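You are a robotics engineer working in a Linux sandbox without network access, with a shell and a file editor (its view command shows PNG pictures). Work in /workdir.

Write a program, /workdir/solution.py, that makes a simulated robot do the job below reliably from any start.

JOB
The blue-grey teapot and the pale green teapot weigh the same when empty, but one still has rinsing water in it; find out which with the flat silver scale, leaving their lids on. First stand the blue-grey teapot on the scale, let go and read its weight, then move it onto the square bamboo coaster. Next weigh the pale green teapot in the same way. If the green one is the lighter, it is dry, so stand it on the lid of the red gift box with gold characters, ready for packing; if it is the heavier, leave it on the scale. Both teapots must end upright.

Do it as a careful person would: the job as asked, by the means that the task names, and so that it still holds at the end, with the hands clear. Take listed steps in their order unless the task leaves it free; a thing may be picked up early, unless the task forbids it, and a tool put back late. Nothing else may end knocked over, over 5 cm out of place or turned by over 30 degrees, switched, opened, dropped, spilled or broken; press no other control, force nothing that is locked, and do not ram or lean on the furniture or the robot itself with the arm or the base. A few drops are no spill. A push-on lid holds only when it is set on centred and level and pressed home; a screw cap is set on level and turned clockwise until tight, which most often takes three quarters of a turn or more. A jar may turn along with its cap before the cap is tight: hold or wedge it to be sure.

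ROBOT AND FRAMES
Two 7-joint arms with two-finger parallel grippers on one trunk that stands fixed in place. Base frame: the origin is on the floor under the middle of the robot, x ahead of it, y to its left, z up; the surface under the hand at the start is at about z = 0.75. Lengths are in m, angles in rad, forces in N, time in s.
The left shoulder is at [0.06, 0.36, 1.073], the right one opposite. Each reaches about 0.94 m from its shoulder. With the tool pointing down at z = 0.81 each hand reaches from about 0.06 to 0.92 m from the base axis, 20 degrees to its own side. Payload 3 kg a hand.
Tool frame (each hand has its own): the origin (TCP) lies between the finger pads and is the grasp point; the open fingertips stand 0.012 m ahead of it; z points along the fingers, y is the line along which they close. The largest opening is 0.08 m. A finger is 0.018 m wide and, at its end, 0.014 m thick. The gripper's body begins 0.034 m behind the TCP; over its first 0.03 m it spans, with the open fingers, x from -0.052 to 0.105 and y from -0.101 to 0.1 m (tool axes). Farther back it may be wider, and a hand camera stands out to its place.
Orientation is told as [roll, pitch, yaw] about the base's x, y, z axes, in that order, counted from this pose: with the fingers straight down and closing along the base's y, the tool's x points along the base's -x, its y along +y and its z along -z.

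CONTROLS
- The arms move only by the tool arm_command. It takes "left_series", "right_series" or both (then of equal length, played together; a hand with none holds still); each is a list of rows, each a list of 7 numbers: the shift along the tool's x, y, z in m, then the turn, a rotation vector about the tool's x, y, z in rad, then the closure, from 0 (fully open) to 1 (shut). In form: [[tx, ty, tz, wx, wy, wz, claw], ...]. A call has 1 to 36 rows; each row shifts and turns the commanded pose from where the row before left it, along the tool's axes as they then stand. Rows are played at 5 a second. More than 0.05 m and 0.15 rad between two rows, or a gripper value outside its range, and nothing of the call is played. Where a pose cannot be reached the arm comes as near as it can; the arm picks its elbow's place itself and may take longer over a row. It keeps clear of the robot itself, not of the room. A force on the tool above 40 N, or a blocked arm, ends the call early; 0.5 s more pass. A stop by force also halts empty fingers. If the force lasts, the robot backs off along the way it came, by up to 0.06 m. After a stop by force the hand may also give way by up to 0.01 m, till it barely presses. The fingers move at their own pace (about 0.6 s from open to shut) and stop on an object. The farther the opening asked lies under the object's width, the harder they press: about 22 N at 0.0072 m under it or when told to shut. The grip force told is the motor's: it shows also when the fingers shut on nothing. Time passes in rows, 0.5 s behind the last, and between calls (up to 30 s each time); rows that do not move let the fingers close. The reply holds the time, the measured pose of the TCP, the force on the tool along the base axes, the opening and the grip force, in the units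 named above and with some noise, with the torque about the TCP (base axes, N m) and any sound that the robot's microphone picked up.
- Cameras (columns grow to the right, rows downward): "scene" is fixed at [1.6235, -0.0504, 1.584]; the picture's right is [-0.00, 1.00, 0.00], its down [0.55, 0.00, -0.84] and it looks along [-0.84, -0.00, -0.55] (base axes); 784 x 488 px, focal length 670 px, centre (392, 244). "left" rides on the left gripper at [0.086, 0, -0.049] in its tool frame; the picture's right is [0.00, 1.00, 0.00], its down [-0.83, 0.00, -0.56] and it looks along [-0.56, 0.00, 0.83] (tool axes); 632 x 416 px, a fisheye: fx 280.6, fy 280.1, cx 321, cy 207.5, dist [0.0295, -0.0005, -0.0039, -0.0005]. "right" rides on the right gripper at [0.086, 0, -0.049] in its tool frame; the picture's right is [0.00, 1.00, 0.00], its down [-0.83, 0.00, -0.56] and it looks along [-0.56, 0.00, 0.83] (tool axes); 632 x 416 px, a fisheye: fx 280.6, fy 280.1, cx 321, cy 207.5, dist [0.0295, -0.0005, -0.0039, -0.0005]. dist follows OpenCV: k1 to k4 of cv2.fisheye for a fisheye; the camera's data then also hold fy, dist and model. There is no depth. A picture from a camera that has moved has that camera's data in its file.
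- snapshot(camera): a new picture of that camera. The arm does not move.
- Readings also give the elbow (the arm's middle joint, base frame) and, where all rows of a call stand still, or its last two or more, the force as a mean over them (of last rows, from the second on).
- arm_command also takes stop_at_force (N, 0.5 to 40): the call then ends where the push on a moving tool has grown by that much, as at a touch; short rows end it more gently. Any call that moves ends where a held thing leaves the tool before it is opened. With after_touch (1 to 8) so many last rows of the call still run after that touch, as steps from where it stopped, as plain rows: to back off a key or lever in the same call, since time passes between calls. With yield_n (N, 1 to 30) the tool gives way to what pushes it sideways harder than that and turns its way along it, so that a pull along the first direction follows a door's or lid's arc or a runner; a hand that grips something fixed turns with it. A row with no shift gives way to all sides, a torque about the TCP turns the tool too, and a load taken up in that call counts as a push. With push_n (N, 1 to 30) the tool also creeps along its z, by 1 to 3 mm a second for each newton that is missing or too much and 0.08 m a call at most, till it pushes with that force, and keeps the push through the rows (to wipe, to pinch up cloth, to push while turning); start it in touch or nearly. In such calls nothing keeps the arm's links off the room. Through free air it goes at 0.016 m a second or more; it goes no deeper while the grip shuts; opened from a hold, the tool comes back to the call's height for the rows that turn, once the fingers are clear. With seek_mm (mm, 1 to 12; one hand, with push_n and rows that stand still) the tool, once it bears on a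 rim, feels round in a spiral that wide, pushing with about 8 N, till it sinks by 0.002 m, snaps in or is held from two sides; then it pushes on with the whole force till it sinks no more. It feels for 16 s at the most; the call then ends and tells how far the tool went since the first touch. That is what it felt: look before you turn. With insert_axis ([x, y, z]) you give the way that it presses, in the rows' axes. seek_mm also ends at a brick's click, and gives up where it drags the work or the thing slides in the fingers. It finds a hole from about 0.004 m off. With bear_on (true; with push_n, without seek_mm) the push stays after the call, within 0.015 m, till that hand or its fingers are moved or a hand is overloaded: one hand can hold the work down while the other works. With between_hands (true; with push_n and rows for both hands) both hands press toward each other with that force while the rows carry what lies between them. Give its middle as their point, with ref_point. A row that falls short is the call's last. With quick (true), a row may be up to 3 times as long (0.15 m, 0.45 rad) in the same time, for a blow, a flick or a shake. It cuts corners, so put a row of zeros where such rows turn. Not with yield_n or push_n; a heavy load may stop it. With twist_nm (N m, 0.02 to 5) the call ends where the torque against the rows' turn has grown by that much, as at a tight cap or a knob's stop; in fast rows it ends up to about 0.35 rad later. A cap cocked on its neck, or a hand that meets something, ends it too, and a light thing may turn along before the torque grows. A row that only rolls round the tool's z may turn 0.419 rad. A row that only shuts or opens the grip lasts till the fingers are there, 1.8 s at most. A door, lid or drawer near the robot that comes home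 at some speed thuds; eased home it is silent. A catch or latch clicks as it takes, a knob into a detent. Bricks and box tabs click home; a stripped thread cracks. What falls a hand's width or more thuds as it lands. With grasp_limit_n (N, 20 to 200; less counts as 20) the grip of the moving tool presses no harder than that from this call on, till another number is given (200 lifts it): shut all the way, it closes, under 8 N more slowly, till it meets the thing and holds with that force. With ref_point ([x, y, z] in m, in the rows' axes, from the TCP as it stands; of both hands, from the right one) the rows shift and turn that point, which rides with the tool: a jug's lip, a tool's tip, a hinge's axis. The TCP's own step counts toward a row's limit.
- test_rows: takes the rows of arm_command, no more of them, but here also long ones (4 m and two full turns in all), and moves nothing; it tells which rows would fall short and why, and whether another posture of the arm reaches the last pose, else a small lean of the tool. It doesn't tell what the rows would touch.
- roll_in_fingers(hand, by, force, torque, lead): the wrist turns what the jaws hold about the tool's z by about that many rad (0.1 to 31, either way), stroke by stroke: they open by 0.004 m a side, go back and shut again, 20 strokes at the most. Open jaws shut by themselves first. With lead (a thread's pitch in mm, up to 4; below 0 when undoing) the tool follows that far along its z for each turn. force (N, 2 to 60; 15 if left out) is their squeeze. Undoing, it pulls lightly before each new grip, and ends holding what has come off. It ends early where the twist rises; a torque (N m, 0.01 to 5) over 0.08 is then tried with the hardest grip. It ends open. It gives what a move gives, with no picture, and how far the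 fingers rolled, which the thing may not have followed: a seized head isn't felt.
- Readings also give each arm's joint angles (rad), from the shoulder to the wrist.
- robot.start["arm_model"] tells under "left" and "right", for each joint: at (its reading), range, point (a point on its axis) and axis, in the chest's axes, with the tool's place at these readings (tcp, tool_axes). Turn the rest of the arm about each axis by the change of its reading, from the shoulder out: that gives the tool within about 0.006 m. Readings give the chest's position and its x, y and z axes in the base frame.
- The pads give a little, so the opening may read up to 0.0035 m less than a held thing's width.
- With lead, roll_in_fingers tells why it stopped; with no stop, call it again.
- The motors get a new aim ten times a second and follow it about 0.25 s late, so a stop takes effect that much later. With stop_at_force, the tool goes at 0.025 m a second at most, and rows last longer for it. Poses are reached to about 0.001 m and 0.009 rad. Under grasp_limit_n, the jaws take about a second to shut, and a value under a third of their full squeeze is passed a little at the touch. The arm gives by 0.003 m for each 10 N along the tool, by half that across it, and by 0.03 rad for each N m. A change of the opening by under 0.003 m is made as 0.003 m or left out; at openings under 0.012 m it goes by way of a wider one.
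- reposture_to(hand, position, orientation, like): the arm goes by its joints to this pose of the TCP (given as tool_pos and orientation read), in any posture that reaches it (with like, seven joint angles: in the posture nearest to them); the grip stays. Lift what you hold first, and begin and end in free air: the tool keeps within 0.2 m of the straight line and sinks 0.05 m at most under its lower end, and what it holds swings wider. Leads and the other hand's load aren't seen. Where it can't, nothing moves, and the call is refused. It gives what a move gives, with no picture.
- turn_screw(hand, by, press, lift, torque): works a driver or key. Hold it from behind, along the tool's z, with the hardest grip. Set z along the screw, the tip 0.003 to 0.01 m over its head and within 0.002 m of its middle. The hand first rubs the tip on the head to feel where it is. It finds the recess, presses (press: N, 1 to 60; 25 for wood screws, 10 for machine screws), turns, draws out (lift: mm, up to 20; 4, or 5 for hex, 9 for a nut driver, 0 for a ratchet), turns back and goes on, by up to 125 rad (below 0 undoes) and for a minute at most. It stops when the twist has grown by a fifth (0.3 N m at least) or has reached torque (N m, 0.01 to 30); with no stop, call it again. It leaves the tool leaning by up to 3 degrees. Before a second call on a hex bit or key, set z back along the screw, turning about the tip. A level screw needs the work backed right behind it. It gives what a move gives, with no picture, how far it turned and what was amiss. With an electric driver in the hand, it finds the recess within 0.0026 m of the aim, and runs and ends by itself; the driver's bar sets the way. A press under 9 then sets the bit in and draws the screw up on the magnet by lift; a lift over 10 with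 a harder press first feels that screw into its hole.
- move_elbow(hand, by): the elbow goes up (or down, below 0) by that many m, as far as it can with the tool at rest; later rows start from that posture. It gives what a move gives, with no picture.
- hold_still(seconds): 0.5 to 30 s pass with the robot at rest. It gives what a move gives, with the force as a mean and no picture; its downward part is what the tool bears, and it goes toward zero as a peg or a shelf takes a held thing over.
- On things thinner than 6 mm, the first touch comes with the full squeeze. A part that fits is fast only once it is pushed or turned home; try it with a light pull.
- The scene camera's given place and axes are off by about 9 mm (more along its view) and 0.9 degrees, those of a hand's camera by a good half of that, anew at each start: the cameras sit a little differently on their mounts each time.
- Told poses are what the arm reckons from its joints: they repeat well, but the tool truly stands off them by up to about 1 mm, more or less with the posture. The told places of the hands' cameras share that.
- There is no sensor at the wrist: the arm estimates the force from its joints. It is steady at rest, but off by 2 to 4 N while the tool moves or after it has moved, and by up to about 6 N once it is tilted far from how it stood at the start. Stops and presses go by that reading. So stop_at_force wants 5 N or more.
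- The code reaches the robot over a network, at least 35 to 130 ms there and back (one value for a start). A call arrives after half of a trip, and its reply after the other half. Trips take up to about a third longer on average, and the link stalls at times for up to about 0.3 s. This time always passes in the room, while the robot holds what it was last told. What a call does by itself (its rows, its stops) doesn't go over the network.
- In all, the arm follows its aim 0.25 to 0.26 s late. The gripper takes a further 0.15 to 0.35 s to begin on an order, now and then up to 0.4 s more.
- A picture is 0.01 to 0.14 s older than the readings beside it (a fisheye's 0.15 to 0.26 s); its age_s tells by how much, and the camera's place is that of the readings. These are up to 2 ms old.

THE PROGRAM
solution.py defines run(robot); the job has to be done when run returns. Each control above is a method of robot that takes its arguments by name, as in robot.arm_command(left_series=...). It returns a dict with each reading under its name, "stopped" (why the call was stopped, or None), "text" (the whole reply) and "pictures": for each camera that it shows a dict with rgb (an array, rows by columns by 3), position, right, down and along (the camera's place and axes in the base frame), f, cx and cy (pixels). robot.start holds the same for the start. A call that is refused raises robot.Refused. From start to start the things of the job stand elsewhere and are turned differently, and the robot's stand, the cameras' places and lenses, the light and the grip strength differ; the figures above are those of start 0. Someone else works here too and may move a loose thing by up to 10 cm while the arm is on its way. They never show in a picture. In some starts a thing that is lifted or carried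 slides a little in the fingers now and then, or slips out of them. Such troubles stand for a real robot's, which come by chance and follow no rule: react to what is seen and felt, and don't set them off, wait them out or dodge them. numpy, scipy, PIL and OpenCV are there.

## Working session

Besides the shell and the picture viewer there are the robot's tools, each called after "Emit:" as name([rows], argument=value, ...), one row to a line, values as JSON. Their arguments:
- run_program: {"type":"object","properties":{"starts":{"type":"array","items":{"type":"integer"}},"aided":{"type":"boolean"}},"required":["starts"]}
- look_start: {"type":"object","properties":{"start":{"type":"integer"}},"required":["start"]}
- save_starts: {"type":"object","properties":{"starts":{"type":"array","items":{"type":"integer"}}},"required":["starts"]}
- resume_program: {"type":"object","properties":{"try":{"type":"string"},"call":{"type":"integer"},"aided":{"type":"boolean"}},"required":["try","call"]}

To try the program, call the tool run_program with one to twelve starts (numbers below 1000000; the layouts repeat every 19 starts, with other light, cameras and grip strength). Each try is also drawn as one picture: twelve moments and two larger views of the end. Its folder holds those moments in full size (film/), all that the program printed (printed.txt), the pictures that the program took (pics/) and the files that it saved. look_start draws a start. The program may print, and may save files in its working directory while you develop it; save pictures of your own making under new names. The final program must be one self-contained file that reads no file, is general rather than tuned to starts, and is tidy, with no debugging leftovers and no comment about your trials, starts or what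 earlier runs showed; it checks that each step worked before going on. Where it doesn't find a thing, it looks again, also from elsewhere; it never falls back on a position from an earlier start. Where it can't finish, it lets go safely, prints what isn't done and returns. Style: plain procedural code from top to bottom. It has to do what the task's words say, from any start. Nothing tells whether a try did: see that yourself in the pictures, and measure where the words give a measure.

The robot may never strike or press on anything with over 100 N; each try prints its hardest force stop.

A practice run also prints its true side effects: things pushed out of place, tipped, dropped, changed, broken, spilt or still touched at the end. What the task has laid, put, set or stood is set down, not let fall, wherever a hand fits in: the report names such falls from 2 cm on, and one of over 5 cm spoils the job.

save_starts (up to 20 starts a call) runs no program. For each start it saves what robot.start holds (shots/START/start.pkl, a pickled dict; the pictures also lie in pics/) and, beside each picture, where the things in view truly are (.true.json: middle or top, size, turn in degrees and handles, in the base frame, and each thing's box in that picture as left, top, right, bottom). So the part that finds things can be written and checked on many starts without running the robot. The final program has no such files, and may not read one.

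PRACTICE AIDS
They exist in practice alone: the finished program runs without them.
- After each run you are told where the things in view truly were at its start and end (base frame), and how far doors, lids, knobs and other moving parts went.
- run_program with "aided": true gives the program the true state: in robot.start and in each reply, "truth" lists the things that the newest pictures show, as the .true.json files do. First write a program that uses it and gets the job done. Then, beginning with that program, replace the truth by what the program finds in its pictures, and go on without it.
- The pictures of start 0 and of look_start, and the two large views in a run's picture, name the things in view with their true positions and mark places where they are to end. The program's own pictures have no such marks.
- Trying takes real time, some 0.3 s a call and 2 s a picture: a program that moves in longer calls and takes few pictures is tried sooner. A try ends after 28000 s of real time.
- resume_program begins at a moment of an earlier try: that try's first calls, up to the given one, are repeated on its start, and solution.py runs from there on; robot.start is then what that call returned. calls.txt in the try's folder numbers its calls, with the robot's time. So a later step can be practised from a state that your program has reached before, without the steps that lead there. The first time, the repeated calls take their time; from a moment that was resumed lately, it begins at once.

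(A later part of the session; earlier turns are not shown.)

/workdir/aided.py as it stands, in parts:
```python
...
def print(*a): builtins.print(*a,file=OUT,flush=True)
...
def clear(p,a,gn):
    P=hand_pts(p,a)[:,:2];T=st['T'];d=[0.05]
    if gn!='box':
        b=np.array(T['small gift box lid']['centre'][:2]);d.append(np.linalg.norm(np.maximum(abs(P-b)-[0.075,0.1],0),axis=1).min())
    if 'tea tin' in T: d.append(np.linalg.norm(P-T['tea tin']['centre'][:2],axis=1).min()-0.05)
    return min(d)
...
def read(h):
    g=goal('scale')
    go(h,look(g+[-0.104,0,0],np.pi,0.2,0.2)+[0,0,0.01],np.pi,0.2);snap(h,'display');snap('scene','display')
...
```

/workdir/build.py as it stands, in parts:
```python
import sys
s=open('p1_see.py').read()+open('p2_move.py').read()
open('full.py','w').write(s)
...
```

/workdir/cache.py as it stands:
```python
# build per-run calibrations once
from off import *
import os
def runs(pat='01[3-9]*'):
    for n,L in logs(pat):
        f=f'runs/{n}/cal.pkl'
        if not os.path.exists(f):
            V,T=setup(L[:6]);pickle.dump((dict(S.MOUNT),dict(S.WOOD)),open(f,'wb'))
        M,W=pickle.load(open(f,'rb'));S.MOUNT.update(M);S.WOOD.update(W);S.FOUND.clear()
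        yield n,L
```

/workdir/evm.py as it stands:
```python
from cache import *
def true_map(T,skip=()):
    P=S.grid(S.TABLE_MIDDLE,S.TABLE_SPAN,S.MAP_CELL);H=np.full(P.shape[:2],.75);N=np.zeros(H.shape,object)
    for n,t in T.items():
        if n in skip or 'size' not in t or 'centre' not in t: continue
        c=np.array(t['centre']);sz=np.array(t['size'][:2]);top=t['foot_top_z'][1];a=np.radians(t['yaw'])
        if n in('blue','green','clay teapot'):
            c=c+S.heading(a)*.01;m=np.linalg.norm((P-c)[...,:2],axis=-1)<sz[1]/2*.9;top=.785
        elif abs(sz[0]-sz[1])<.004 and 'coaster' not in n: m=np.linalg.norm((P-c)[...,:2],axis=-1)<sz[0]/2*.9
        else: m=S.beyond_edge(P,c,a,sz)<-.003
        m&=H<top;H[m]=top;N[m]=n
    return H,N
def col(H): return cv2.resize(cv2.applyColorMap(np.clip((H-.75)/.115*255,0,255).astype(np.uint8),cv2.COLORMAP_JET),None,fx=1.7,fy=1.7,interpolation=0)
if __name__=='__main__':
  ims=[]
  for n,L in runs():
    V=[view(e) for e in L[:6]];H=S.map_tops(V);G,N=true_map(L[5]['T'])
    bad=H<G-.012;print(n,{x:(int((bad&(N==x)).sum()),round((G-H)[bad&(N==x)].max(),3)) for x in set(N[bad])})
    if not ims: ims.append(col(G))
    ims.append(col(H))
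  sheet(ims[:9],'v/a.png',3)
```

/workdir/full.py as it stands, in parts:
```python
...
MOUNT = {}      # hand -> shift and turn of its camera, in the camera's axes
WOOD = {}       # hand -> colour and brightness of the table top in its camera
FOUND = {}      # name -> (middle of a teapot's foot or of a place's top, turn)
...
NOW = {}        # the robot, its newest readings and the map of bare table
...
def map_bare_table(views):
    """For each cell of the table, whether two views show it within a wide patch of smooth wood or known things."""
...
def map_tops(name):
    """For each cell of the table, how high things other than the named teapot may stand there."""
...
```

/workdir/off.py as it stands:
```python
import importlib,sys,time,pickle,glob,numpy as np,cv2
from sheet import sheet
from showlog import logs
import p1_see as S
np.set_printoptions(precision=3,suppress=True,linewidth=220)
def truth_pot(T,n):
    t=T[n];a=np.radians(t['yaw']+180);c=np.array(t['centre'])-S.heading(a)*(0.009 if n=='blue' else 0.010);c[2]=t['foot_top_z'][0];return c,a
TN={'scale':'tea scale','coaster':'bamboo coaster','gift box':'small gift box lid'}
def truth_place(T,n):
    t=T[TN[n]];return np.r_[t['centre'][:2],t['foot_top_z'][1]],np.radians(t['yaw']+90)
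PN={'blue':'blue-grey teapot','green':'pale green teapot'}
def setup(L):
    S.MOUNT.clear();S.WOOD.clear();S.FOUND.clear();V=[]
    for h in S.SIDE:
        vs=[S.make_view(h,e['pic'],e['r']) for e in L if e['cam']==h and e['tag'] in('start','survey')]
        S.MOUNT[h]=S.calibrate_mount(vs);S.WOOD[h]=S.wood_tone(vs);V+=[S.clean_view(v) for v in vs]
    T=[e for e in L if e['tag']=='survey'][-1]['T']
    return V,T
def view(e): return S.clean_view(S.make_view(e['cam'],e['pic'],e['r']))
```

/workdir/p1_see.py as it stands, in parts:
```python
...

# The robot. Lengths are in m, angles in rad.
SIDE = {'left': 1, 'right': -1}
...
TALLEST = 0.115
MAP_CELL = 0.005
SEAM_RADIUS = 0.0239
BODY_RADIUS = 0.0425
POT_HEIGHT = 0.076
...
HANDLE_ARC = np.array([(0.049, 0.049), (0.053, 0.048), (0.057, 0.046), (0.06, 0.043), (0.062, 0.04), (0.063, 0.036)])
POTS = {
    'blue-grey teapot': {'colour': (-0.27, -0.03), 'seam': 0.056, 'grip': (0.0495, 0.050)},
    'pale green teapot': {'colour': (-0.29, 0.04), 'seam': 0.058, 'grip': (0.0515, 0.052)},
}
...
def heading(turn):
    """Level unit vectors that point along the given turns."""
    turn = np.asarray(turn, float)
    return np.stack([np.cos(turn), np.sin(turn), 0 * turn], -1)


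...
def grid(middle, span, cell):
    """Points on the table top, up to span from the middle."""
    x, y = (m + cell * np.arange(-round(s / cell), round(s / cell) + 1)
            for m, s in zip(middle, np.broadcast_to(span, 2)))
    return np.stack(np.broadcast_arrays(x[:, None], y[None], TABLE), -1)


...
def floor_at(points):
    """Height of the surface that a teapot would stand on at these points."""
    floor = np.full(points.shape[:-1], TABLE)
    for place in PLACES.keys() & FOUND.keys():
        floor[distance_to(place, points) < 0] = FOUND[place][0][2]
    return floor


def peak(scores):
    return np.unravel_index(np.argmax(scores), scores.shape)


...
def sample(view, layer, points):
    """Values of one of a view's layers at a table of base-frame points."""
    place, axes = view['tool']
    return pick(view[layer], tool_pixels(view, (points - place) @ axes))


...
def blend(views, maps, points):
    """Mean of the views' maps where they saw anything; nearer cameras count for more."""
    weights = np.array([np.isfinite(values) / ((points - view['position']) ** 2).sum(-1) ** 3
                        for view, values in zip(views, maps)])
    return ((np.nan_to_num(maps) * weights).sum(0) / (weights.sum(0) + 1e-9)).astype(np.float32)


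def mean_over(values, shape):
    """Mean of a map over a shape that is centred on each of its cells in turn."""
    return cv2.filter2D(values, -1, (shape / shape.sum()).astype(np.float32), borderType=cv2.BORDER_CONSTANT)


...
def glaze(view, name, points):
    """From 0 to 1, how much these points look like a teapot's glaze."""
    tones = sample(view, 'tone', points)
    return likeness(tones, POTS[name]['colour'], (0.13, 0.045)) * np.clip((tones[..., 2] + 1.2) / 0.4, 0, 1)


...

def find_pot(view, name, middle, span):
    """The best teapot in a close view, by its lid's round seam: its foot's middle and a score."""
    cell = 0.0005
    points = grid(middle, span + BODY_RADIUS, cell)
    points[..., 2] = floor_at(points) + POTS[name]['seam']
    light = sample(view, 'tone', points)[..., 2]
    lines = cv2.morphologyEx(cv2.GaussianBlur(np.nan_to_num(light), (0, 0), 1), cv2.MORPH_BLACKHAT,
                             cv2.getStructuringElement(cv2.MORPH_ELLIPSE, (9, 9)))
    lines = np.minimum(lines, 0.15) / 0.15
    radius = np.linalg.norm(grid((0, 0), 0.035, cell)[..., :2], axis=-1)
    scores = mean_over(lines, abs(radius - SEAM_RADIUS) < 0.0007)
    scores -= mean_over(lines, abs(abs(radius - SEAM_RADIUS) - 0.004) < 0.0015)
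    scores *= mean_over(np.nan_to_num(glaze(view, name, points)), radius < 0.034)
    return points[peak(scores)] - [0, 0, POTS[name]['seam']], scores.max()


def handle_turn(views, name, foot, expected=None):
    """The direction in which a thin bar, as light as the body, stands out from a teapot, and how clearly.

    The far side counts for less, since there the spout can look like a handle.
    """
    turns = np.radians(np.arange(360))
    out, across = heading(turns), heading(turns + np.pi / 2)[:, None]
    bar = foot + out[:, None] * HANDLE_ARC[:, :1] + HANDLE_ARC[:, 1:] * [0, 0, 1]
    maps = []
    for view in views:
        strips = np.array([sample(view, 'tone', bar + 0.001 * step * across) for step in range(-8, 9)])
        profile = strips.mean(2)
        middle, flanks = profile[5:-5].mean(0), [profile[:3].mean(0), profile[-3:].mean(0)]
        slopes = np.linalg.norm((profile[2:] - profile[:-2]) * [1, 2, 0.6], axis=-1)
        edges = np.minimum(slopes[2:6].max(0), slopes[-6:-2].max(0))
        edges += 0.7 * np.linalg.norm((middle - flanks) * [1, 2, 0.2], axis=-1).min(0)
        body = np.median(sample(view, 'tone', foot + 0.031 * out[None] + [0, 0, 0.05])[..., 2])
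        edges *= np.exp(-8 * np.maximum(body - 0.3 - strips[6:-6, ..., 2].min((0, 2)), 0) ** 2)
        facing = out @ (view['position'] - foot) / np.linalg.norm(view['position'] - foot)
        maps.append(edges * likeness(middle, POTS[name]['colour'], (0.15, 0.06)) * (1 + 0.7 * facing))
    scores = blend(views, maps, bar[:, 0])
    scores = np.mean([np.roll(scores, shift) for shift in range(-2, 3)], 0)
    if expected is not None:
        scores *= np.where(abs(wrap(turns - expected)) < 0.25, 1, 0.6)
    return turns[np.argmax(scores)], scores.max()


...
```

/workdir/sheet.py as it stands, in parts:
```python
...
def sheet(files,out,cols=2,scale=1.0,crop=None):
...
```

```bash
cd /workdir; grep -hE "LEAN|HELD|STILL|UNREACH|REF|left the tool" runs/019_start0/out.txt runs/019_start8/out.txt | cut -c1-200; grep -A8 "plan_carry (right pale green" runs/019_start0/out.txt | cut -c1-200 | head -30;  grep -B2 -A6 "left the tool" runs/019_start0/out.txt | cut -c1-200
```

```text
  44.5 REF blue-grey teapot [[0.009000000000000001, 0.0, 0.028000000000000025], [-6.938893903907228e-18, 0.0, 0.06000000000000005], [0.064, 0.0, 0.03400000000000003]]
 102.6 LEAN blue-grey teapot d 0.027 spot [0.675  0.1075 0.768 ] foot [0.6752 0.1093 0.7568] axis [ 0.0903 -0.332   0.939 ] tilt 17 turn 1.09 pitch 0.26
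 122.7 HELD tilt 9 [0.6811 0.069  0.7735]
 196.7 LEAN blue-grey teapot d 0.026 spot [0.513 0.235 0.768] foot [0.5162 0.235  0.7571] axis [-0.3629  0.0623  0.9298] tilt 18 turn 0.58 pitch 0.28
 219.6 HELD tilt 11 [0.4753 0.2361 0.7725]
 251.4    move left [0.5105 0.2598 0.86  ] at [0.5102, 0.26, 0.8604] w 0.0 F [-0.3, 0.6, 1.8] stopped in row 23 (left hand): the held thing left the tool; the comma 
 290.0 LEAN blue-grey teapot d 0.002 spot [0.5371 0.218  0.768 ] foot [0.5232 0.2717 0.7625] axis [-0.5112  0.2101  0.8334] tilt 31 turn 2.02 pitch -0.46
 309.5 HELD tilt 6 [0.4763 0.2954 0.7744]
 381.3 LEAN blue-grey teapot d 0.033 spot [0.5064 0.2016 0.768 ] foot [0.5004 0.1971 0.7503] axis [-0.0186 -0.0045  0.9998] tilt 0 turn -1.92 pitch -0.01
 448.1 LEAN blue-grey teapot d 0.009 spot [0.5304 0.2702 0.768 ] foot [0.5239 0.2696 0.7601] axis [-0.4613 -0.0131  0.8871] tilt 27 turn 3.04 pitch -0.48
 468.2 HELD tilt 14 [0.463  0.2709 0.7625]
 497.4    move left [0.4972 0.2005 0.86  ] at [0.4215, 0.2753, 0.8311] w 0.0 F [-0.7, -1.1, 0.2] stopped in row 8 (left hand): the held thing left the tool; the comman 
 531.7 LEAN blue-grey teapot d 0.022 spot [0.5172 0.2458 0.768 ] foot [0.4608 0.2713 0.7499] axis [-0.0006 -0.0209  0.9998] tilt 0 turn 2.99 pitch 0.00
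 603.7    move right [0.6229 0.1942 0.8627] at [0.849, -0.288, 0.8958] w 0.0 F [0.0, 0.3, -1.5] stopped in row 21 (right hand): the held thing left the tool; the comm 
  44.7 REF blue-grey teapot [[0.009, 0.0, 0.028000000000000025], [0.0, 0.0, 0.06000000000000005], [0.064, 0.0, 0.03400000000000003]]
 106.5 LEAN blue-grey teapot d 0.001 spot [0.5381 0.1626 0.768 ] foot [0.5381 0.1612 0.765 ] axis [-0.6453 -0.0068  0.7639] tilt 38 turn -0.14 pitch 0.70
 129.7 HELD tilt 5 [0.4765 0.1645 0.7728]
 207.1 LEAN blue-grey teapot d 0.005 spot [0.5344 0.1459 0.768 ] foot [0.5363 0.1468 0.7656] axis [-0.6441 -0.0576  0.7628] tilt 36 turn 2.24 pitch -0.44
 225.0    move left [0.4445 0.18   0.822 ] at [0.448, 0.1799, 0.8179] w 0.0 F [0.2, 0.2, 0.2] stopped in row 9 (left hand): the held thing left the tool; the comman 
 226.1 HELD tilt 0 [0.4818 0.1438 0.7502]
 301.1 LEAN blue-grey teapot d 0.009 spot [0.6715 0.0767 0.768 ] foot [0.6664 0.0777 0.7631] axis [ 0.0687 -0.5886  0.8055] tilt 33 turn -2.35 pitch -0.43
 321.0 HELD tilt 10 [0.6676 0.0272 0.7737]
 397.2 LEAN blue-grey teapot d 0.019 spot [0.5207 0.1528 0.768 ] foot [0.5239 0.1515 0.7606] axis [-0.4569  0.0066  0.8895] tilt 26 turn 3.10 pitch -0.47
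 416.8 HELD tilt 2 [0.4733 0.1523 0.7715]
 484.2 LEAN blue-grey teapot d 0.027 spot [0.5123 0.1906 0.768 ] foot [0.5127 0.1909 0.7569] axis [-0.3054 -0.0097  0.9522] tilt 16 turn -2.92 pitch -0.31
 503.2 HELD tilt 4 [0.4706 0.1864 0.771 ]
 580.0 LEAN blue-grey teapot d 0.008 spot [0.5315 0.1767 0.768 ] foot [0.5281 0.1734 0.764 ] axis [-0.5886  0.1943  0.7847] tilt 33 turn 1.04 pitch 0.17
 597.0 HELD tilt 7 [0.477  0.1872 0.7723]
 629.0    move left [ 0.3159 -0.0266  0.849 ] at [0.4253, 0.0906, 0.838] w 0.0 F [0.2, 0.1, -1.7] stopped in row 5 (left hand): the held thing left the tool; the comman 
 750.7 REF pale green teapot [[0.01000000000000004, 0.0, 0.029000000000000033], [0.0005717967697245208, 0.0, 0.06199999999999996], [0.06830127018922202, 0.0, 0.03500000000000004]]
 808.9 LEAN pale green teapot d 0.031 spot [0.5056 0.178  0.768 ] foot [0.4997 0.1794 0.7497] axis [ 0.0289 -0.0133  0.9995] tilt 0 turn -2.39 pitch 0.01
 886.2 LEAN pale green teapot d 0.011 spot [0.6966 0.0749 0.768 ] foot [0.703  0.0706 0.7604] axis [-0.056  -0.4909  0.8694] tilt 26 turn 2.02 pitch 0.45
 904.0 HELD tilt 11 [0.7043 0.0198 0.7713]
 989.3 LEAN pale green teapot d 0.011 spot [0.5256 0.1531 0.768 ] foot [0.5312 0.1651 0.7641] axis [-0.6228 -0.104   0.7754] tilt 33 turn -1.25 pitch 0.13
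 989.3 UNREACH
 584.8    plan_carry (right pale green teapot scale) -> (right [ 0.8484 -0.2878  0.802   0.0524  0.    ] [0.6229 0.1942 0.82   3.6652 0.    ] scale)
 584.8 > take_handle (right pale green teapot [ 0.8484 -0.2878  0.802   0.0524  0.    ])
 588.1       true green [ 0.798  -0.2903] 0.75 turn 0.035 tilt 0 handle in tool 
 588.1    find_pot (view:right pale green teapot [ 0.797  -0.2905  0.75  ] 0.005) -> ([ 0.7975 -0.2905  0.75  ] 0.438)
 588.1    handle_turn ((view:right) pale green teapot [ 0.7975 -0.2905  0.75  ]) -> (0.052 0.426)
 594.7    move right [ 0.8487 -0.2878  0.814 ] at [0.8488, -0.2881, 0.8133] w 0.0276 F [0.1, 0.0, 1.4]  
 597.1    move right [ 0.8487 -0.2878  0.802 ] at [0.8489, -0.2881, 0.8026] w 0.0276 F [-0.7, -0.1, -0.3]  
 599.0    opening 0.0 0.0094 22.4 [0.8489, -0.2881, 0.8027]
 599.0    take_handle  -> True
--
 611.3    plan_carry (right pale green teapot scale) -> (right [ 0.9222 -0.2997  0.802   6.0563  0.45  ] [0.673  0.2453 0.82   1.0472 0.45  ] scale)
 611.3 > take_handle (right pale green teapot [ 0.9222 -0.2997  0.802   6.0563  0.45  ])
 614.8       true green [ 0.8733 -0.2888] 0.75 turn -0.227 tilt 0 handle in tool 
 614.8    find_pot (view:right pale green teapot [ 0.8721 -0.2881  0.75  ] 0.005) -> ([ 0.8826 -0.2911  0.75  ] 0.090)
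 614.8    take_handle  -> False
 617.5       true green [ 0.8733 -0.2888] 0.75 turn -0.227 tilt 0 handle in tool 
 617.5    find_pot (view:right pale green teapot [ 0.8721 -0.2881  0.75  ] 0.130) -> ([ 0.8801 -0.2896  0.75  ] 0.145)
 620.8       true green [ 0.8733 -0.2888] 0.75 turn -0.227 tilt 0 handle in tool 
 620.8    find_pot (view:right pale green teapot [ 0.8721 -0.2881  0.75  ] 0.130) -> ([ 0.8801 -0.2886  0.75  ] 0.119)
--
 667.6    plan_carry (right pale green teapot scale) -> (right [0.3401 0.0349 0.809  2.3562 0.    ] [0.6178 0.2067 0.82   3.4034 0.    ] scale)
 667.6 > take_handle (right pale green teapot [0.3401 0.0349 0.809  2.3562 0.    ])
 670.9       true blue [ 0.3764 -0.0014] 0.757 turn 2.356 tilt 0 handle in tool 
 670.9    find_pot (view:right pale green teapot [ 0.3765 -0.0015  0.757 ] 0.005) -> ([0.3755 0.     0.757 ] 0.177)
 670.9    handle_turn ((view:right) pale green teapot [0.3755 0.     0.757 ]) -> (2.356 0.198)
 677.6    move right [0.3396 0.0357 0.821 ] at [0.3397, 0.0358, 0.8208] w 0.0276 F [0.7, -1.1, 0.7]  
 679.9    move right [0.3396 0.0357 0.809 ] at [0.3396, 0.036, 0.8087] w 0.0276 F [0.7, -0.3, 1.2]  
 681.7    opening 0.0 0.0095 21.5 [0.3396, 0.036, 0.8087]
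 681.7    take_handle  -> True
 246.3    take_handle  -> True
 246.3    way top 0.860 len 0.08
 251.4    move left [0.5105 0.2598 0.86  ] at [0.5102, 0.26, 0.8604] w 0.0 F [-0.3, 0.6, 1.8] stopped in row 23 (left hand): the held thing left the tool; the comma 
 253.2    opening 0.028 0.028 0.0 [0.5102, 0.26, 0.8603]
 262.5       true blue [0.5099 0.2759] 0.72 turn 2.025 tilt 31 handle in tool 
 266.7       true blue [0.5099 0.2759] 0.72 turn 2.025 tilt 31 handle in tool 
 272.4       true blue [0.5099 0.2759] 0.72 turn 2.025 tilt 31 handle in tool 
 279.7       true blue [0.5099 0.2759] 0.72 turn 2.025 tilt 31 handle in tool 
 290.0       true blue [0.5099 0.2759] 0.72 turn 2.025 tilt 31 handle in tool 
--
 495.3    take_handle  -> True
 495.3    way top 0.860 len 0.16
 497.4    move left [0.4972 0.2005 0.86  ] at [0.4215, 0.2753, 0.8311] w 0.0 F [-0.7, -1.1, 0.2] stopped in row 8 (left hand): the held thing left the tool; the comman 
 499.1    opening 0.028 0.028 0.1 [0.4216, 0.2753, 0.8309]
 510.4       true blue [0.4609 0.2706] 0.75 turn 2.985 tilt 0 handle in tool 
 513.8       true blue [0.4609 0.2706] 0.75 turn 2.985 tilt 0 handle in tool 
 518.7       true blue [0.4609 0.2706] 0.75 turn 2.985 tilt 0 handle in tool 
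 526.0       true blue [0.4609 0.2706] 0.75 turn 2.985 tilt 0 handle in tool 
 531.7       true blue [0.4609 0.2706] 0.75 turn 2.985 tilt 0 handle in tool 
--
 599.0 > carry (right pale green teapot [0.6229 0.1942 0.82   3.6652 0.    ] scale)
 599.0    way top 0.936 len 0.73
 603.7    move right [0.6229 0.1942 0.8627] at [0.849, -0.288, 0.8958] w 0.0 F [0.0, 0.3, -1.5] stopped in row 21 (right hand): the held thing left the tool; the comm 
 606.3    carry  -> None
 608.4    opening 0.08 0.08 0.0 [0.849, -0.288, 0.8956]
 611.3       true green [ 0.8733 -0.2888] 0.75 turn -0.227 tilt 0 handle in tool 
 611.3    find_pot (view:right pale green teapot [ 0.7976 -0.2906  0.75  ] 0.130) -> ([ 0.8721 -0.2881  0.75  ] 0.244)
 611.3    handle_turn ((view:right) pale green teapot [ 0.8721 -0.2881  0.75  ] None) -> (6.056 0.342)
 611.3    plan_carry (right pale green teapot scale) -> (right [ 0.9222 -0.2997  0.802   6.0563  0.45  ] [0.673  0.2453 0.82   1.0472 0.45  ] scale)
```

```bash
cd /workdir
cat evp.py; cat showlog.py
```

```text
from cache import *
from evm import true_map
import full as F
pat=sys.argv[1] if len(sys.argv)>1 else '01[3-9]*'
ims=[];Z=2
def px(p): return np.round(((p[...,:2]-F.TABLE_MIDDLE+F.TABLE_SPAN)/F.MAP_CELL+.5)*Z).astype(int)[...,::-1]
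for n,L in runs(pat):
    F.MOUNT.update(S.MOUNT);F.WOOD.update(S.WOOD);F.FOUND.clear()
    V=[view(e) for e in L[:6]];F.FOUND.update(L[6]['FOUND']);F.NOW['bare']=F.map_bare_table(V);T=L[5]['T']
    for k in PN: F.FOUND[PN[k]]=truth_pot(T,k)
    G,N=true_map(T,('blue','green','teapot lid'));P=F.grid(F.TABLE_MIDDLE,F.TABLE_SPAN,F.MAP_CELL)
    im=np.dstack([F.NOW['bare']*90+60]*3).astype(np.uint8);im[G>.775]=(60,30,0);im[(G>.775)&(F.NOW['bare']>0)]=(255,0,255);im=cv2.resize(im,None,fx=Z,fy=Z,interpolation=0)
    o=[];t0=time.time();hand='left'
    for k,place in(('blue','scale'),('blue','coaster'),('green','scale'),('green','gift box')):
        name=PN[k]
        while 1:
            hand,st,en,tg=F.plan_carry(hand,name,place)
            w=F.low_way(hand,name,st,F.raised(en,F.HOVER),np.linspace(-.36,.36,19));out,up=F.POTS[name]['grip']
            ax=w[:,:3]-out*F.heading(w[:,3])-[0,0,up];d=np.linalg.norm(np.diff(ax,axis=0),axis=1)
            gap=min(np.linalg.norm((P-a)[G>a[2]-.005][:,:2],axis=-1).min(initial=1) for a in ax[8:])-.0425
            hi=ax[1:,2]-F.floor_at(ax[1:])>.06
            o.append('%s%s len%.2f high%.2f from%.2f gap%d'%(hand[0],'' if tg else 'R',d.sum(),d[hi].sum(),d[:np.argmax(hi)].sum(),gap*1000))
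            for a,b in zip(ax,ax[1:]):
                c=cv2.applyColorMap(np.uint8([[np.clip((b[2]-.77)/.12*255,0,255)]]),cv2.COLORMAP_JET)[0,0]
                cv2.line(im,tuple(map(int,px(a))),tuple(map(int,px(b))),tuple(map(int,c)),3)
            F.FOUND[name]=en[:3]-out*F.heading(en[3])-[0,0,up],en[3]
            if tg:break
    print(n[-2:],' | '.join(o),'%.0fs'%(time.time()-t0));ims.append(im[:300,80:])
sheet(ims[:12],'v/a.png',3)
import pickle,sys,glob
from sheet import *
from cam import *
def logs(pat): 
    for f in sorted(glob.glob(f'/workdir/runs/{pat}/log.pkl')): yield f.split('/')[-2],pickle.load(open(f,'rb'))
def lab(e,n=''):
    im=e['pic']['rgb'][:,:,::-1].copy();cv2.putText(im,n+' '+e['tag'],(5,20),0,0.7,(0,255,255),2);return im
```

```bash
cd /workdir && cat > t2.py <<'E'
from cache import *
from evm import true_map
import full as F
ims=[]
for n,L in list(runs('015*'))[:6]:
    F.MOUNT.update(S.MOUNT);F.WOOD.update(S.WOOD);F.FOUND.clear()
    V=[view(e) for e in L[:6]];F.FOUND.update(L[6]['FOUND']);F.NOW['bare']=F.map_bare_table(V);T=L[5]['T']
    for k in PN: F.FOUND[PN[k]]=truth_pot(T,k)
    tops=F.map_tops(PN['green'])
    G,N=true_map(T,('blue','green','teapot lid'))
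    im=cv2.applyColorMap(np.uint8((tops-.75)/.115*200+20),cv2.COLORMAP_BONE);im[(G>.755)]=im[G>.755]//2+cv2.applyColorMap(np.uint8(np.clip((G-.75)/.115,0,1)*255),cv2.COLORMAP_JET)[G>.755]//2
    im=cv2.resize(im,None,fx=3,fy=3,interpolation=0)
    c=np.round(((F.FOUND[PN['green']][0][:2]-F.TABLE_MIDDLE+F.TABLE_SPAN)/F.MAP_CELL+.5)*3).astype(int)[::-1]
    cv2.circle(im,tuple(map(int,c)),int(.0425/.005*3),(0,255,0),1)
    ims.append(im[:480,:600])
sheet(ims,'v/a.png',2)
E
python t2.py
```

```text
(no output)
```

View /workdir/v/a.png

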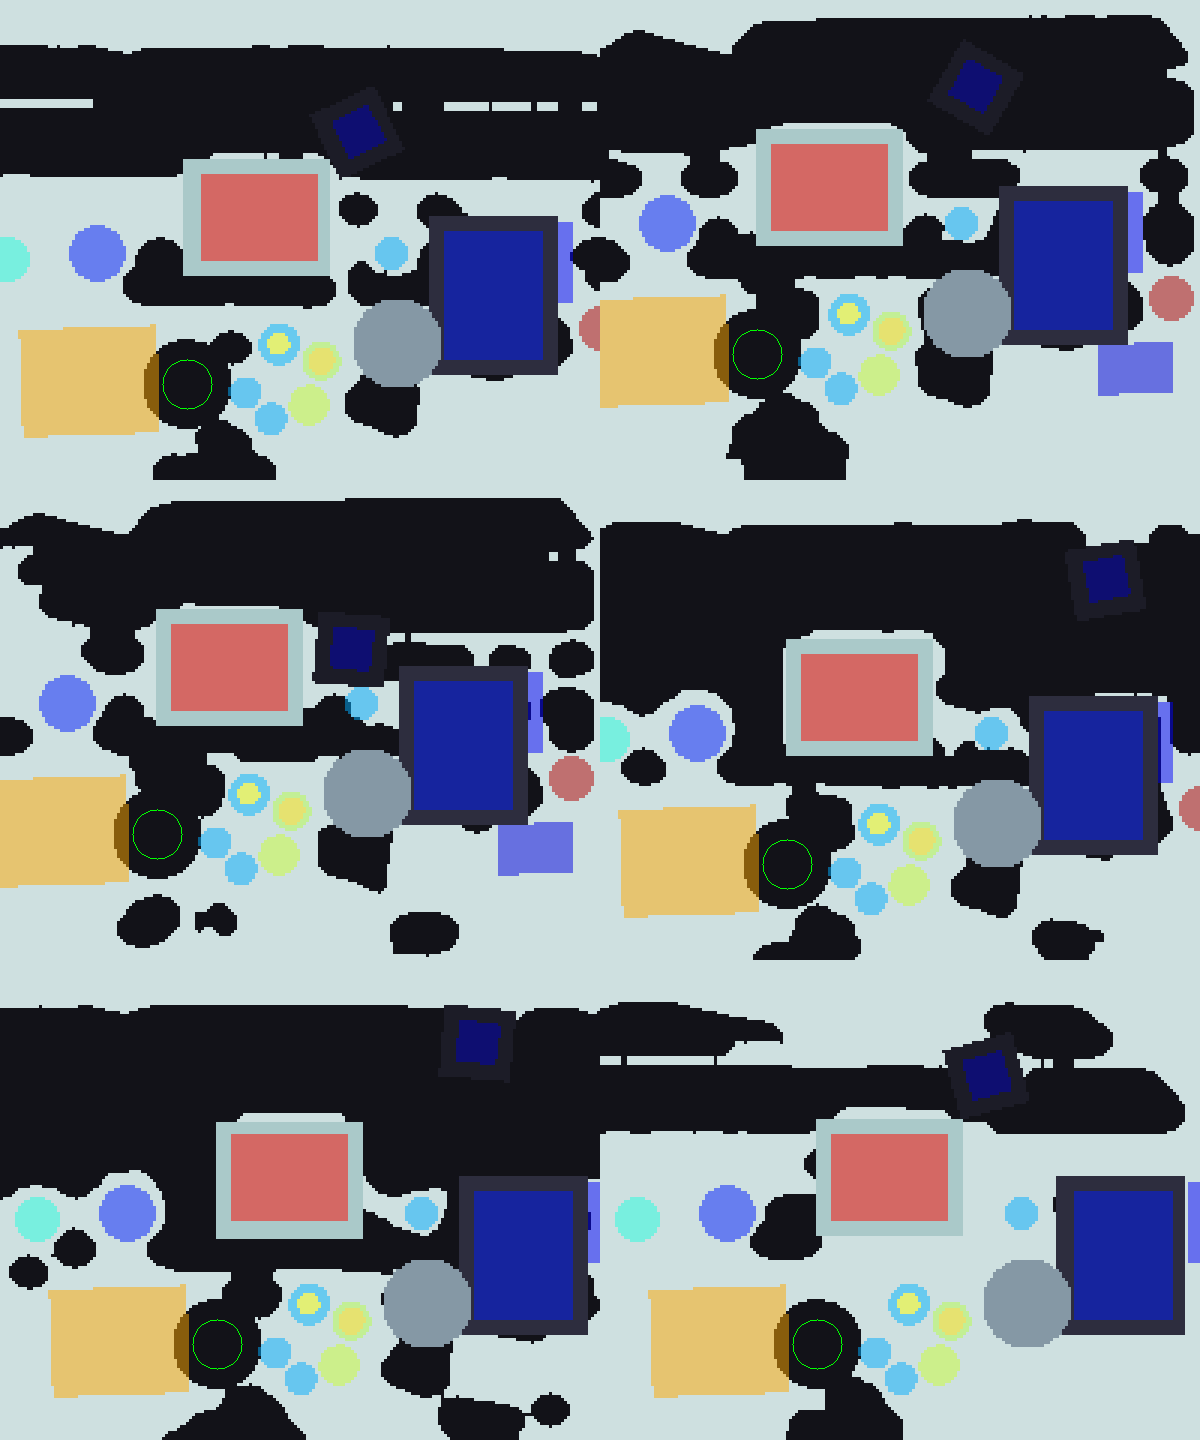

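```bash
cd /workdir && cat > evl.py <<'E'
from cache import *
from p1_see import *
def cases(pat='019*'):
    for n,L in runs(pat):
        S.FOUND.update(L[6]['FOUND'])
        tags=[]
        for e in L:
            if 'pose' in e and e['tag'] not in tags: tags.append(e['tag'])
        for t in tags:
            E=[e for e in L if e['tag']==t and 'pose' in e]
            yield n,t,PN['blue' if t[4]=='b' else 'green'],[view(e) for e in E],E[0]['pose'],E[0]['guess']
if __name__=='__main__':
    ims=[]
    for n,t,name,V,(foot,R),g in cases():
        c=foot+R[:,2]*POTS[name]['seam']
        row=[]
        for v in V[:3]:
            pts=grid(c,.075,.0008);pts[...,2]=c[2]
            v['c']=v['rgb'][...,::-1].astype(np.float32)
            row.append(np.nan_to_num(sample(v,'c',pts)).astype(np.uint8))
        im=np.hstack(row).copy();cv2.putText(im,f'{n[-1]} {t} {np.degrees(np.arccos(R[2,2])):.0f}',(3,14),0,.5,(0,255,255),1)
        ims.append(im)
        print(n,t,c,find_pot(V[0],name,g[0],.13), [round(float(np.arccos((v['position']-c)[2]/np.linalg.norm(v['position']-c))),2) for v in V])
    while len(ims)%2: ims.append(ims[0]*0)
    cv2.imwrite('v/a.png',np.vstack([np.hstack(ims[i:i+2]) for i in range(0,len(ims),2)]))
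E
python evl.py
```

```text
019_start0 leanb0 [0.68  0.091 0.809] (array([0.677, 0.087, 0.75 ]), np.float32(0.30600038)) [0.36, 0.39, 0.27, 0.35, 0.22]
019_start0 leanb1 [0.496 0.239 0.809] (array([0.491, 0.235, 0.75 ]), np.float32(0.33534524)) [0.36, 0.29, 0.38, 0.21, 0.34]
019_start0 leanb2 [0.495 0.284 0.809] (array([0.495, 0.283, 0.75 ]), np.float32(0.31717974)) [0.14, 0.38, 0.38, 0.58, 0.58]
019_start0 leanb3 [0.499 0.197 0.806] (array([0.5  , 0.199, 0.75 ]), np.float32(0.5519603)) [0.26, 0.27, 0.26, 0.32, 0.3]
019_start0 leanb4 [0.498 0.269 0.81 ] (array([0.502, 0.268, 0.75 ]), np.float32(0.44433805)) [0.13, 0.23, 0.29, 0.32, 0.42]
019_start0 leanb5 [0.461 0.27  0.806] (array([0.462, 0.272, 0.75 ]), np.float32(0.59944487)) [0.43, 0.51, 0.16, 0.56, 0.17]
019_start8 leanb0 [0.502 0.161 0.808] (array([0.535, 0.173, 0.75 ]), np.float32(0.09515849)) [0.48, 0.44, 0.33, 0.29, 0.23]
019_start8 leanb1 [0.5   0.144 0.808] (array([0.502, 0.142, 0.75 ]), np.float32(0.31953725)) [0.22, 0.12, 0.39, 0.3, 0.46]
019_start8 leanb2 [0.67  0.045 0.808] (array([0.671, 0.046, 0.75 ]), np.float32(0.2891588)) [0.19, 0.11, 0.36, 0.33, 0.45]
019_start8 leanb3 [0.498 0.152 0.81 ] (array([0.501, 0.152, 0.75 ]), np.float32(0.34418577)) [0.17, 0.25, 0.28, 0.31, 0.38]
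019_start8 leanb4 [0.496 0.19  0.81 ] (array([0.501, 0.191, 0.75 ]), np.float32(0.49070793)) [0.21, 0.28, 0.25, 0.39, 0.34]
019_start8 leanb5 [0.495 0.184 0.808] (array([0.493, 0.181, 0.75 ]), np.float32(0.25626057)) [0.32, 0.12, 0.45, 0.2, 0.47]
019_start8 leang0 [0.501 0.179 0.808] (array([0.501, 0.179, 0.75 ]), np.float32(0.49520352)) [0.27, 0.28, 0.27, 0.32, 0.29]
019_start8 leang1 [0.7   0.042 0.811] (array([0.703, 0.036, 0.75 ]), np.float32(0.15784992)) [0.46, 0.34, 0.46, 0.15, 0.36]
019_start8 leang2 [0.495 0.159 0.809] (array([0.495, 0.163, 0.75 ]), np.float32(0.19114627)) [0.34, 0.44, 0.17, 0.44, 0.17]
```

View /workdir/v/a.png

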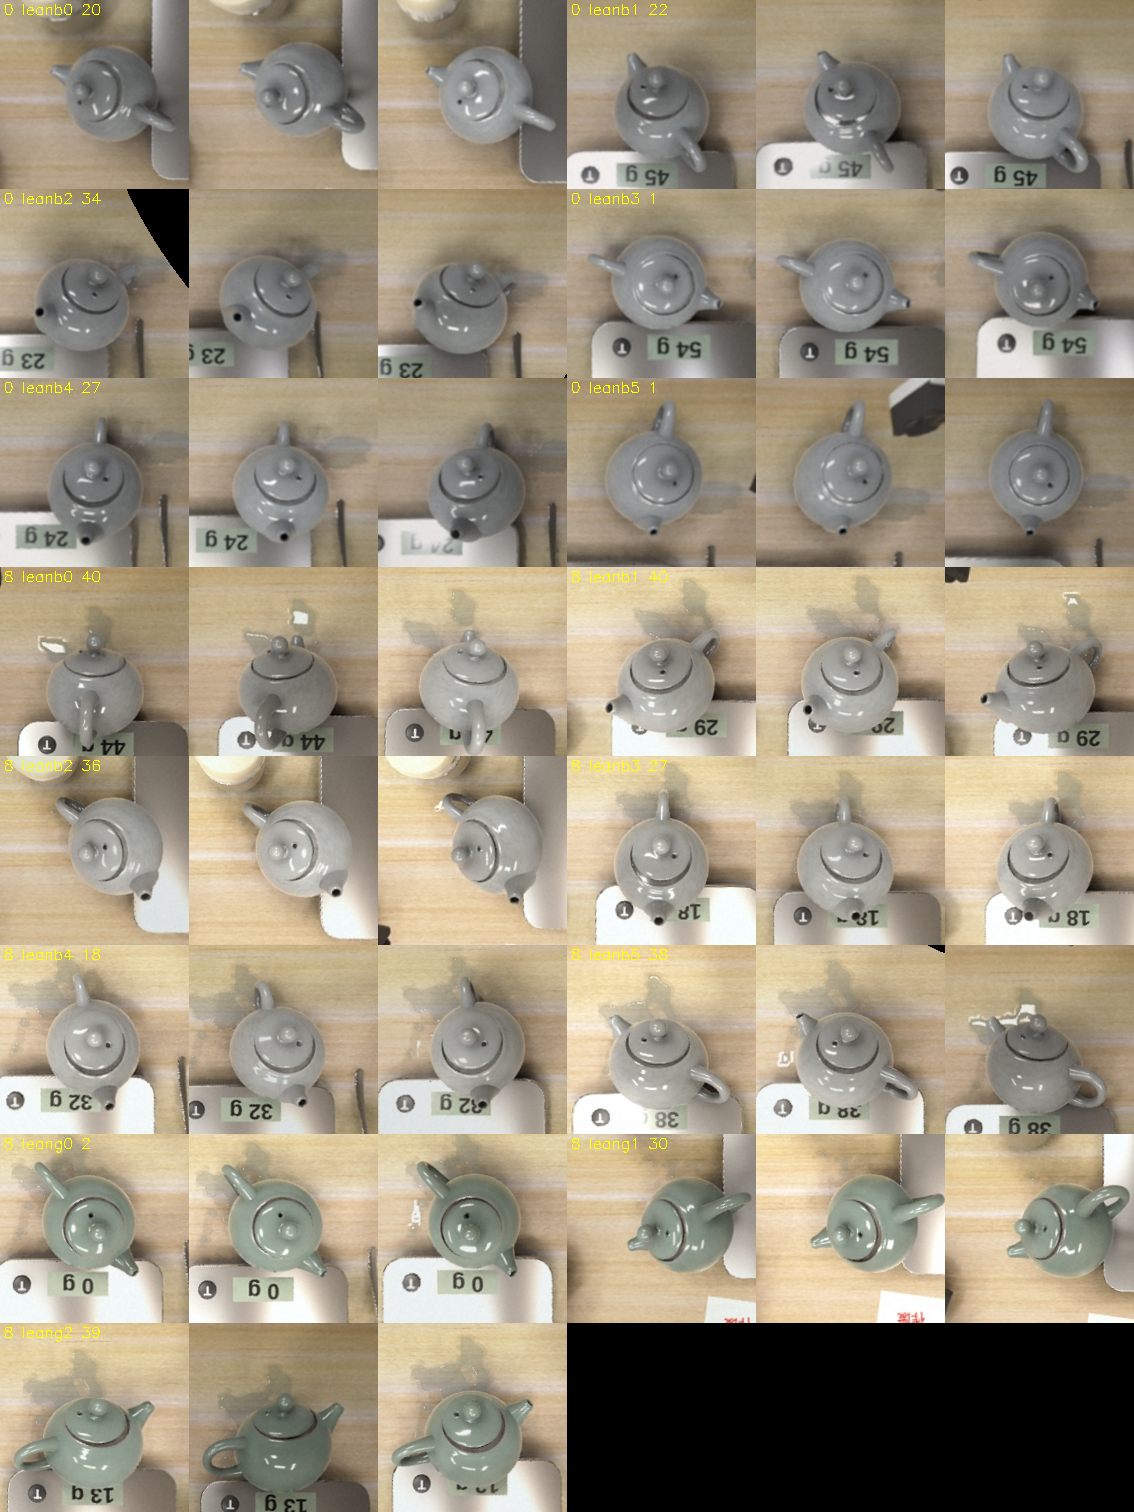

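```bash
cd /workdir && cp p1_see.py v/p1_018.py && cp p2_move.py v/p2_018.py && python - <<'E'
s=open('p1_see.py').read()
a=s.index('def find_pot(');b=s.index('def handle_turn(')
s=s[:a]+'''def seam_scores(view, name, points, leans):
    """For each lean, a map of how well the round seam of a teapot's lid fits about these points."""
    light = sample(view, 'tone', points)[..., 2]
    lines = cv2.morphologyEx(cv2.GaussianBlur(np.nan_to_num(light), (0, 0), 1), cv2.MORPH_BLACKHAT,
                             cv2.getStructuringElement(cv2.MORPH_ELLIPSE, (9, 9)))
    lines = np.minimum(lines, 0.15) / 0.15
    stencil = grid((0, 0), 0.035, SEAM_CELL) * [1, 1, 0]
    rays = points.mean((0, 1)) + stencil - view['position']
    glazed = mean_over(np.nan_to_num(glaze(view, name, points)), np.linalg.norm(stencil, axis=-1) < 0.034)
    for lean in leans:
        up = lean.apply(UP)
        off = abs(np.linalg.norm(stencil - rays * (stencil @ up / (rays @ up))[..., None], axis=-1) - SEAM_RADIUS)
        yield glazed * (mean_over(lines, off < 0.0007) - mean_over(lines, abs(off - 0.004) < 0.0015))


def find_pot(view, name, middle, span):
    """The best upright teapot in a close view: its foot's middle and a score."""
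    points = grid(middle, span + BODY_RADIUS, SEAM_CELL)
    points[..., 2] = floor_at(points) + POTS[name]['seam']
    scores, = seam_scores(view, name, points, [UPRIGHT])
    return points[peak(scores)] - POTS[name]['seam'] * UP, scores.max()


def find_leaning_pot(views, name, middle):
    """The teapot on the table that best fits these views, however it leans: its foot's middle, lean and a score."""
    leans = [Rotation.from_rotvec(lean) for lean in grid((0, 0), 0.7, 0.1).reshape(-1, 3) * [1, 1, 0]
             if np.linalg.norm(lean) < 0.75]
    points = grid(middle, 0.09, SEAM_CELL) + (POTS[name]['seam'] + 0.002) * UP
    best = (None, None, -np.inf)
    for lean, *maps in zip(leans, *(seam_scores(view, name, points, leans) for view in views)):
        scores = np.mean([cv2.GaussianBlur(cv2.dilate(scores, np.ones((5, 5))), (0, 0), 1) for scores in maps], 0)
        if scores.max() > best[2]:
            best = (points[peak(scores)] - lean.apply(POTS[name]['seam'] * UP), lean, scores.max())
    return best


'''+s[b:]
s=s.replace("def handle_turn(views, name, foot, expected=None):","def handle_turn(views, name, foot, expected=None, lean=UPRIGHT):")
s=s.replace("""    out, across = heading(turns), heading(turns + np.pi / 2)[:, None]
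    bar = foot + out[:, None] * HANDLE_ARC[:, :1] + HANDLE_ARC[:, 1:] * [0, 0, 1]
""","""    out, across, up = lean.apply(heading(turns)), lean.apply(heading(turns + np.pi / 2))[:, None], lean.apply(UP)
    bar = foot + out[:, None] * HANDLE_ARC[:, :1] + up * HANDLE_ARC[:, 1:]
""")
s=s.replace("foot + 0.031 * out[None] + [0, 0, 0.05]","foot + 0.031 * out[None] + 0.05 * up")
s=s.replace("MAP_CELL = 0.005\n","MAP_CELL = 0.005\nSEAM_CELL = 0.0005\n")
s=s.replace("# The robot. Lengths","UP = np.array([0.0, 0.0, 1.0])\nUPRIGHT = Rotation.identity()\n\n# The robot. Lengths")
open('p1_see.py','w').write(s)
E
cat > evl2.py <<'E'
from evl import *
for n,t,name,V,(foot,R),g in cases(sys.argv[1] if len(sys.argv)>1 else '019*'):
    out,up=POTS[name]['grip'];G=foot+R@[out,0,up];o=[]
    for sel in ([0,1,2],[0,3,4]):
        t0=time.time();W=[V[i] for i in sel]
        f,lean,sc=find_leaning_pot(W,name,g[0]);a,hs=handle_turn(W,name,f,lean=lean)
        gp=f+lean.apply(out*heading(a)+up*UP)
        o.append('lean %.2f err %.2f sc %.2f hs %.2f grip err %s %.0fs'%(lean.magnitude(),np.arccos(min(1,lean.apply(UP)@R[:,2])),sc,hs,np.round((gp-G)@R*1000),time.time()-t0))
    print(n[-1],t,'%.2f'%np.arccos(R[2,2]),' | '.join(o))
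E
python evl2.py
```

```text
0 leanb0 0.35 lean 0.61 err 0.26 sc 0.41 hs 0.22 grip err [-0.  2. 10.] 8s | lean 0.61 err 0.26 sc 0.32 hs 0.18 grip err [-0.  3. 10.] 7s
0 leanb1 0.38 lean 0.51 err 0.13 sc 0.38 hs 0.17 grip err [-2. -1.  4.] 7s | lean 0.61 err 0.23 sc 0.45 hs 0.15 grip err [-0. -3.  8.] 7s
0 leanb2 0.59 lean 0.72 err 0.18 sc 0.35 hs 0.06 grip err [-97. -10.   8.] 7s | lean 0.72 err 0.18 sc 0.30 hs 0.07 grip err [-96.  -9.   8.] 7s
0 leanb3 0.02 lean 0.14 err 0.16 sc 0.52 hs 0.13 grip err [-1.  0.  9.] 7s | lean 0.14 err 0.13 sc 0.47 hs 0.14 grip err [-1.  1. -4.] 7s
0 leanb4 0.48 lean 0.70 err 0.22 sc 0.47 hs 0.08 grip err [ -3.   3. -13.] 7s | lean 0.71 err 0.24 sc 0.44 hs 0.07 grip err [-99.  -6.   9.] 7s
0 leanb5 0.02 lean 0.10 err 0.10 sc 0.60 hs 0.16 grip err [-1. -0.  7.] 7s | lean 0.10 err 0.10 sc 0.53 hs 0.15 grip err [-1.  1.  7.] 8s
8 leanb0 0.70 lean 0.70 err 0.01 sc 0.36 hs 0.16 grip err [-1.  2.  1.] 8s | lean 0.70 err 0.01 sc 0.40 hs 0.11 grip err [-1.  0.  1.] 7s
8 leanb1 0.70 lean 0.70 err 0.06 sc 0.43 hs 0.09 grip err [-99.   4.   2.] 7s | lean 0.70 err 0.06 sc 0.42 hs 0.07 grip err [-70. -45.  -1.] 7s
8 leanb2 0.63 lean 0.70 err 0.10 sc 0.41 hs 0.08 grip err [-16.  36.  -3.] 7s | lean 0.70 err 0.10 sc 0.39 hs 0.06 grip err [-1.  7. -5.] 7s
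8 leanb3 0.47 lean 0.70 err 0.23 sc 0.45 hs 0.09 grip err [ -3.   2. -14.] 9s | lean 0.60 err 0.13 sc 0.44 hs 0.10 grip err [-98.  -8.   4.] 10s
8 leanb4 0.31 lean 0.60 err 0.29 sc 0.51 hs 0.09 grip err [-97.  20.  11.] 8s | lean 0.60 err 0.29 sc 0.47 hs 0.10 grip err [-100.    8.   11.] 9s
8 leanb5 0.67 lean 0.73 err 0.06 sc 0.42 hs 0.16 grip err [-0. -3.  1.] 12s | lean 0.73 err 0.06 sc 0.41 hs 0.12 grip err [-0. -2.  1.] 13s
8 leang0 0.03 lean 0.22 err 0.21 sc 0.52 hs 0.18 grip err [ 1.  0. 13.] 12s | lean 0.00 err 0.03 sc 0.51 hs 0.18 grip err [ 1. -0.  2.] 11s
8 leang1 0.52 lean 0.70 err 0.19 sc 0.40 hs 0.19 grip err [ 1. -3.  8.] 13s | lean 0.70 err 0.19 sc 0.37 hs 0.20 grip err [ 0. -2.  9.] 12s
8 leang2 0.68 lean 0.71 err 0.03 sc 0.35 hs 0.14 grip err [ 1. -1.  0.] 9s | lean 0.71 err 0.03 sc 0.34 hs 0.12 grip err [1. 0. 1.] 8s
```

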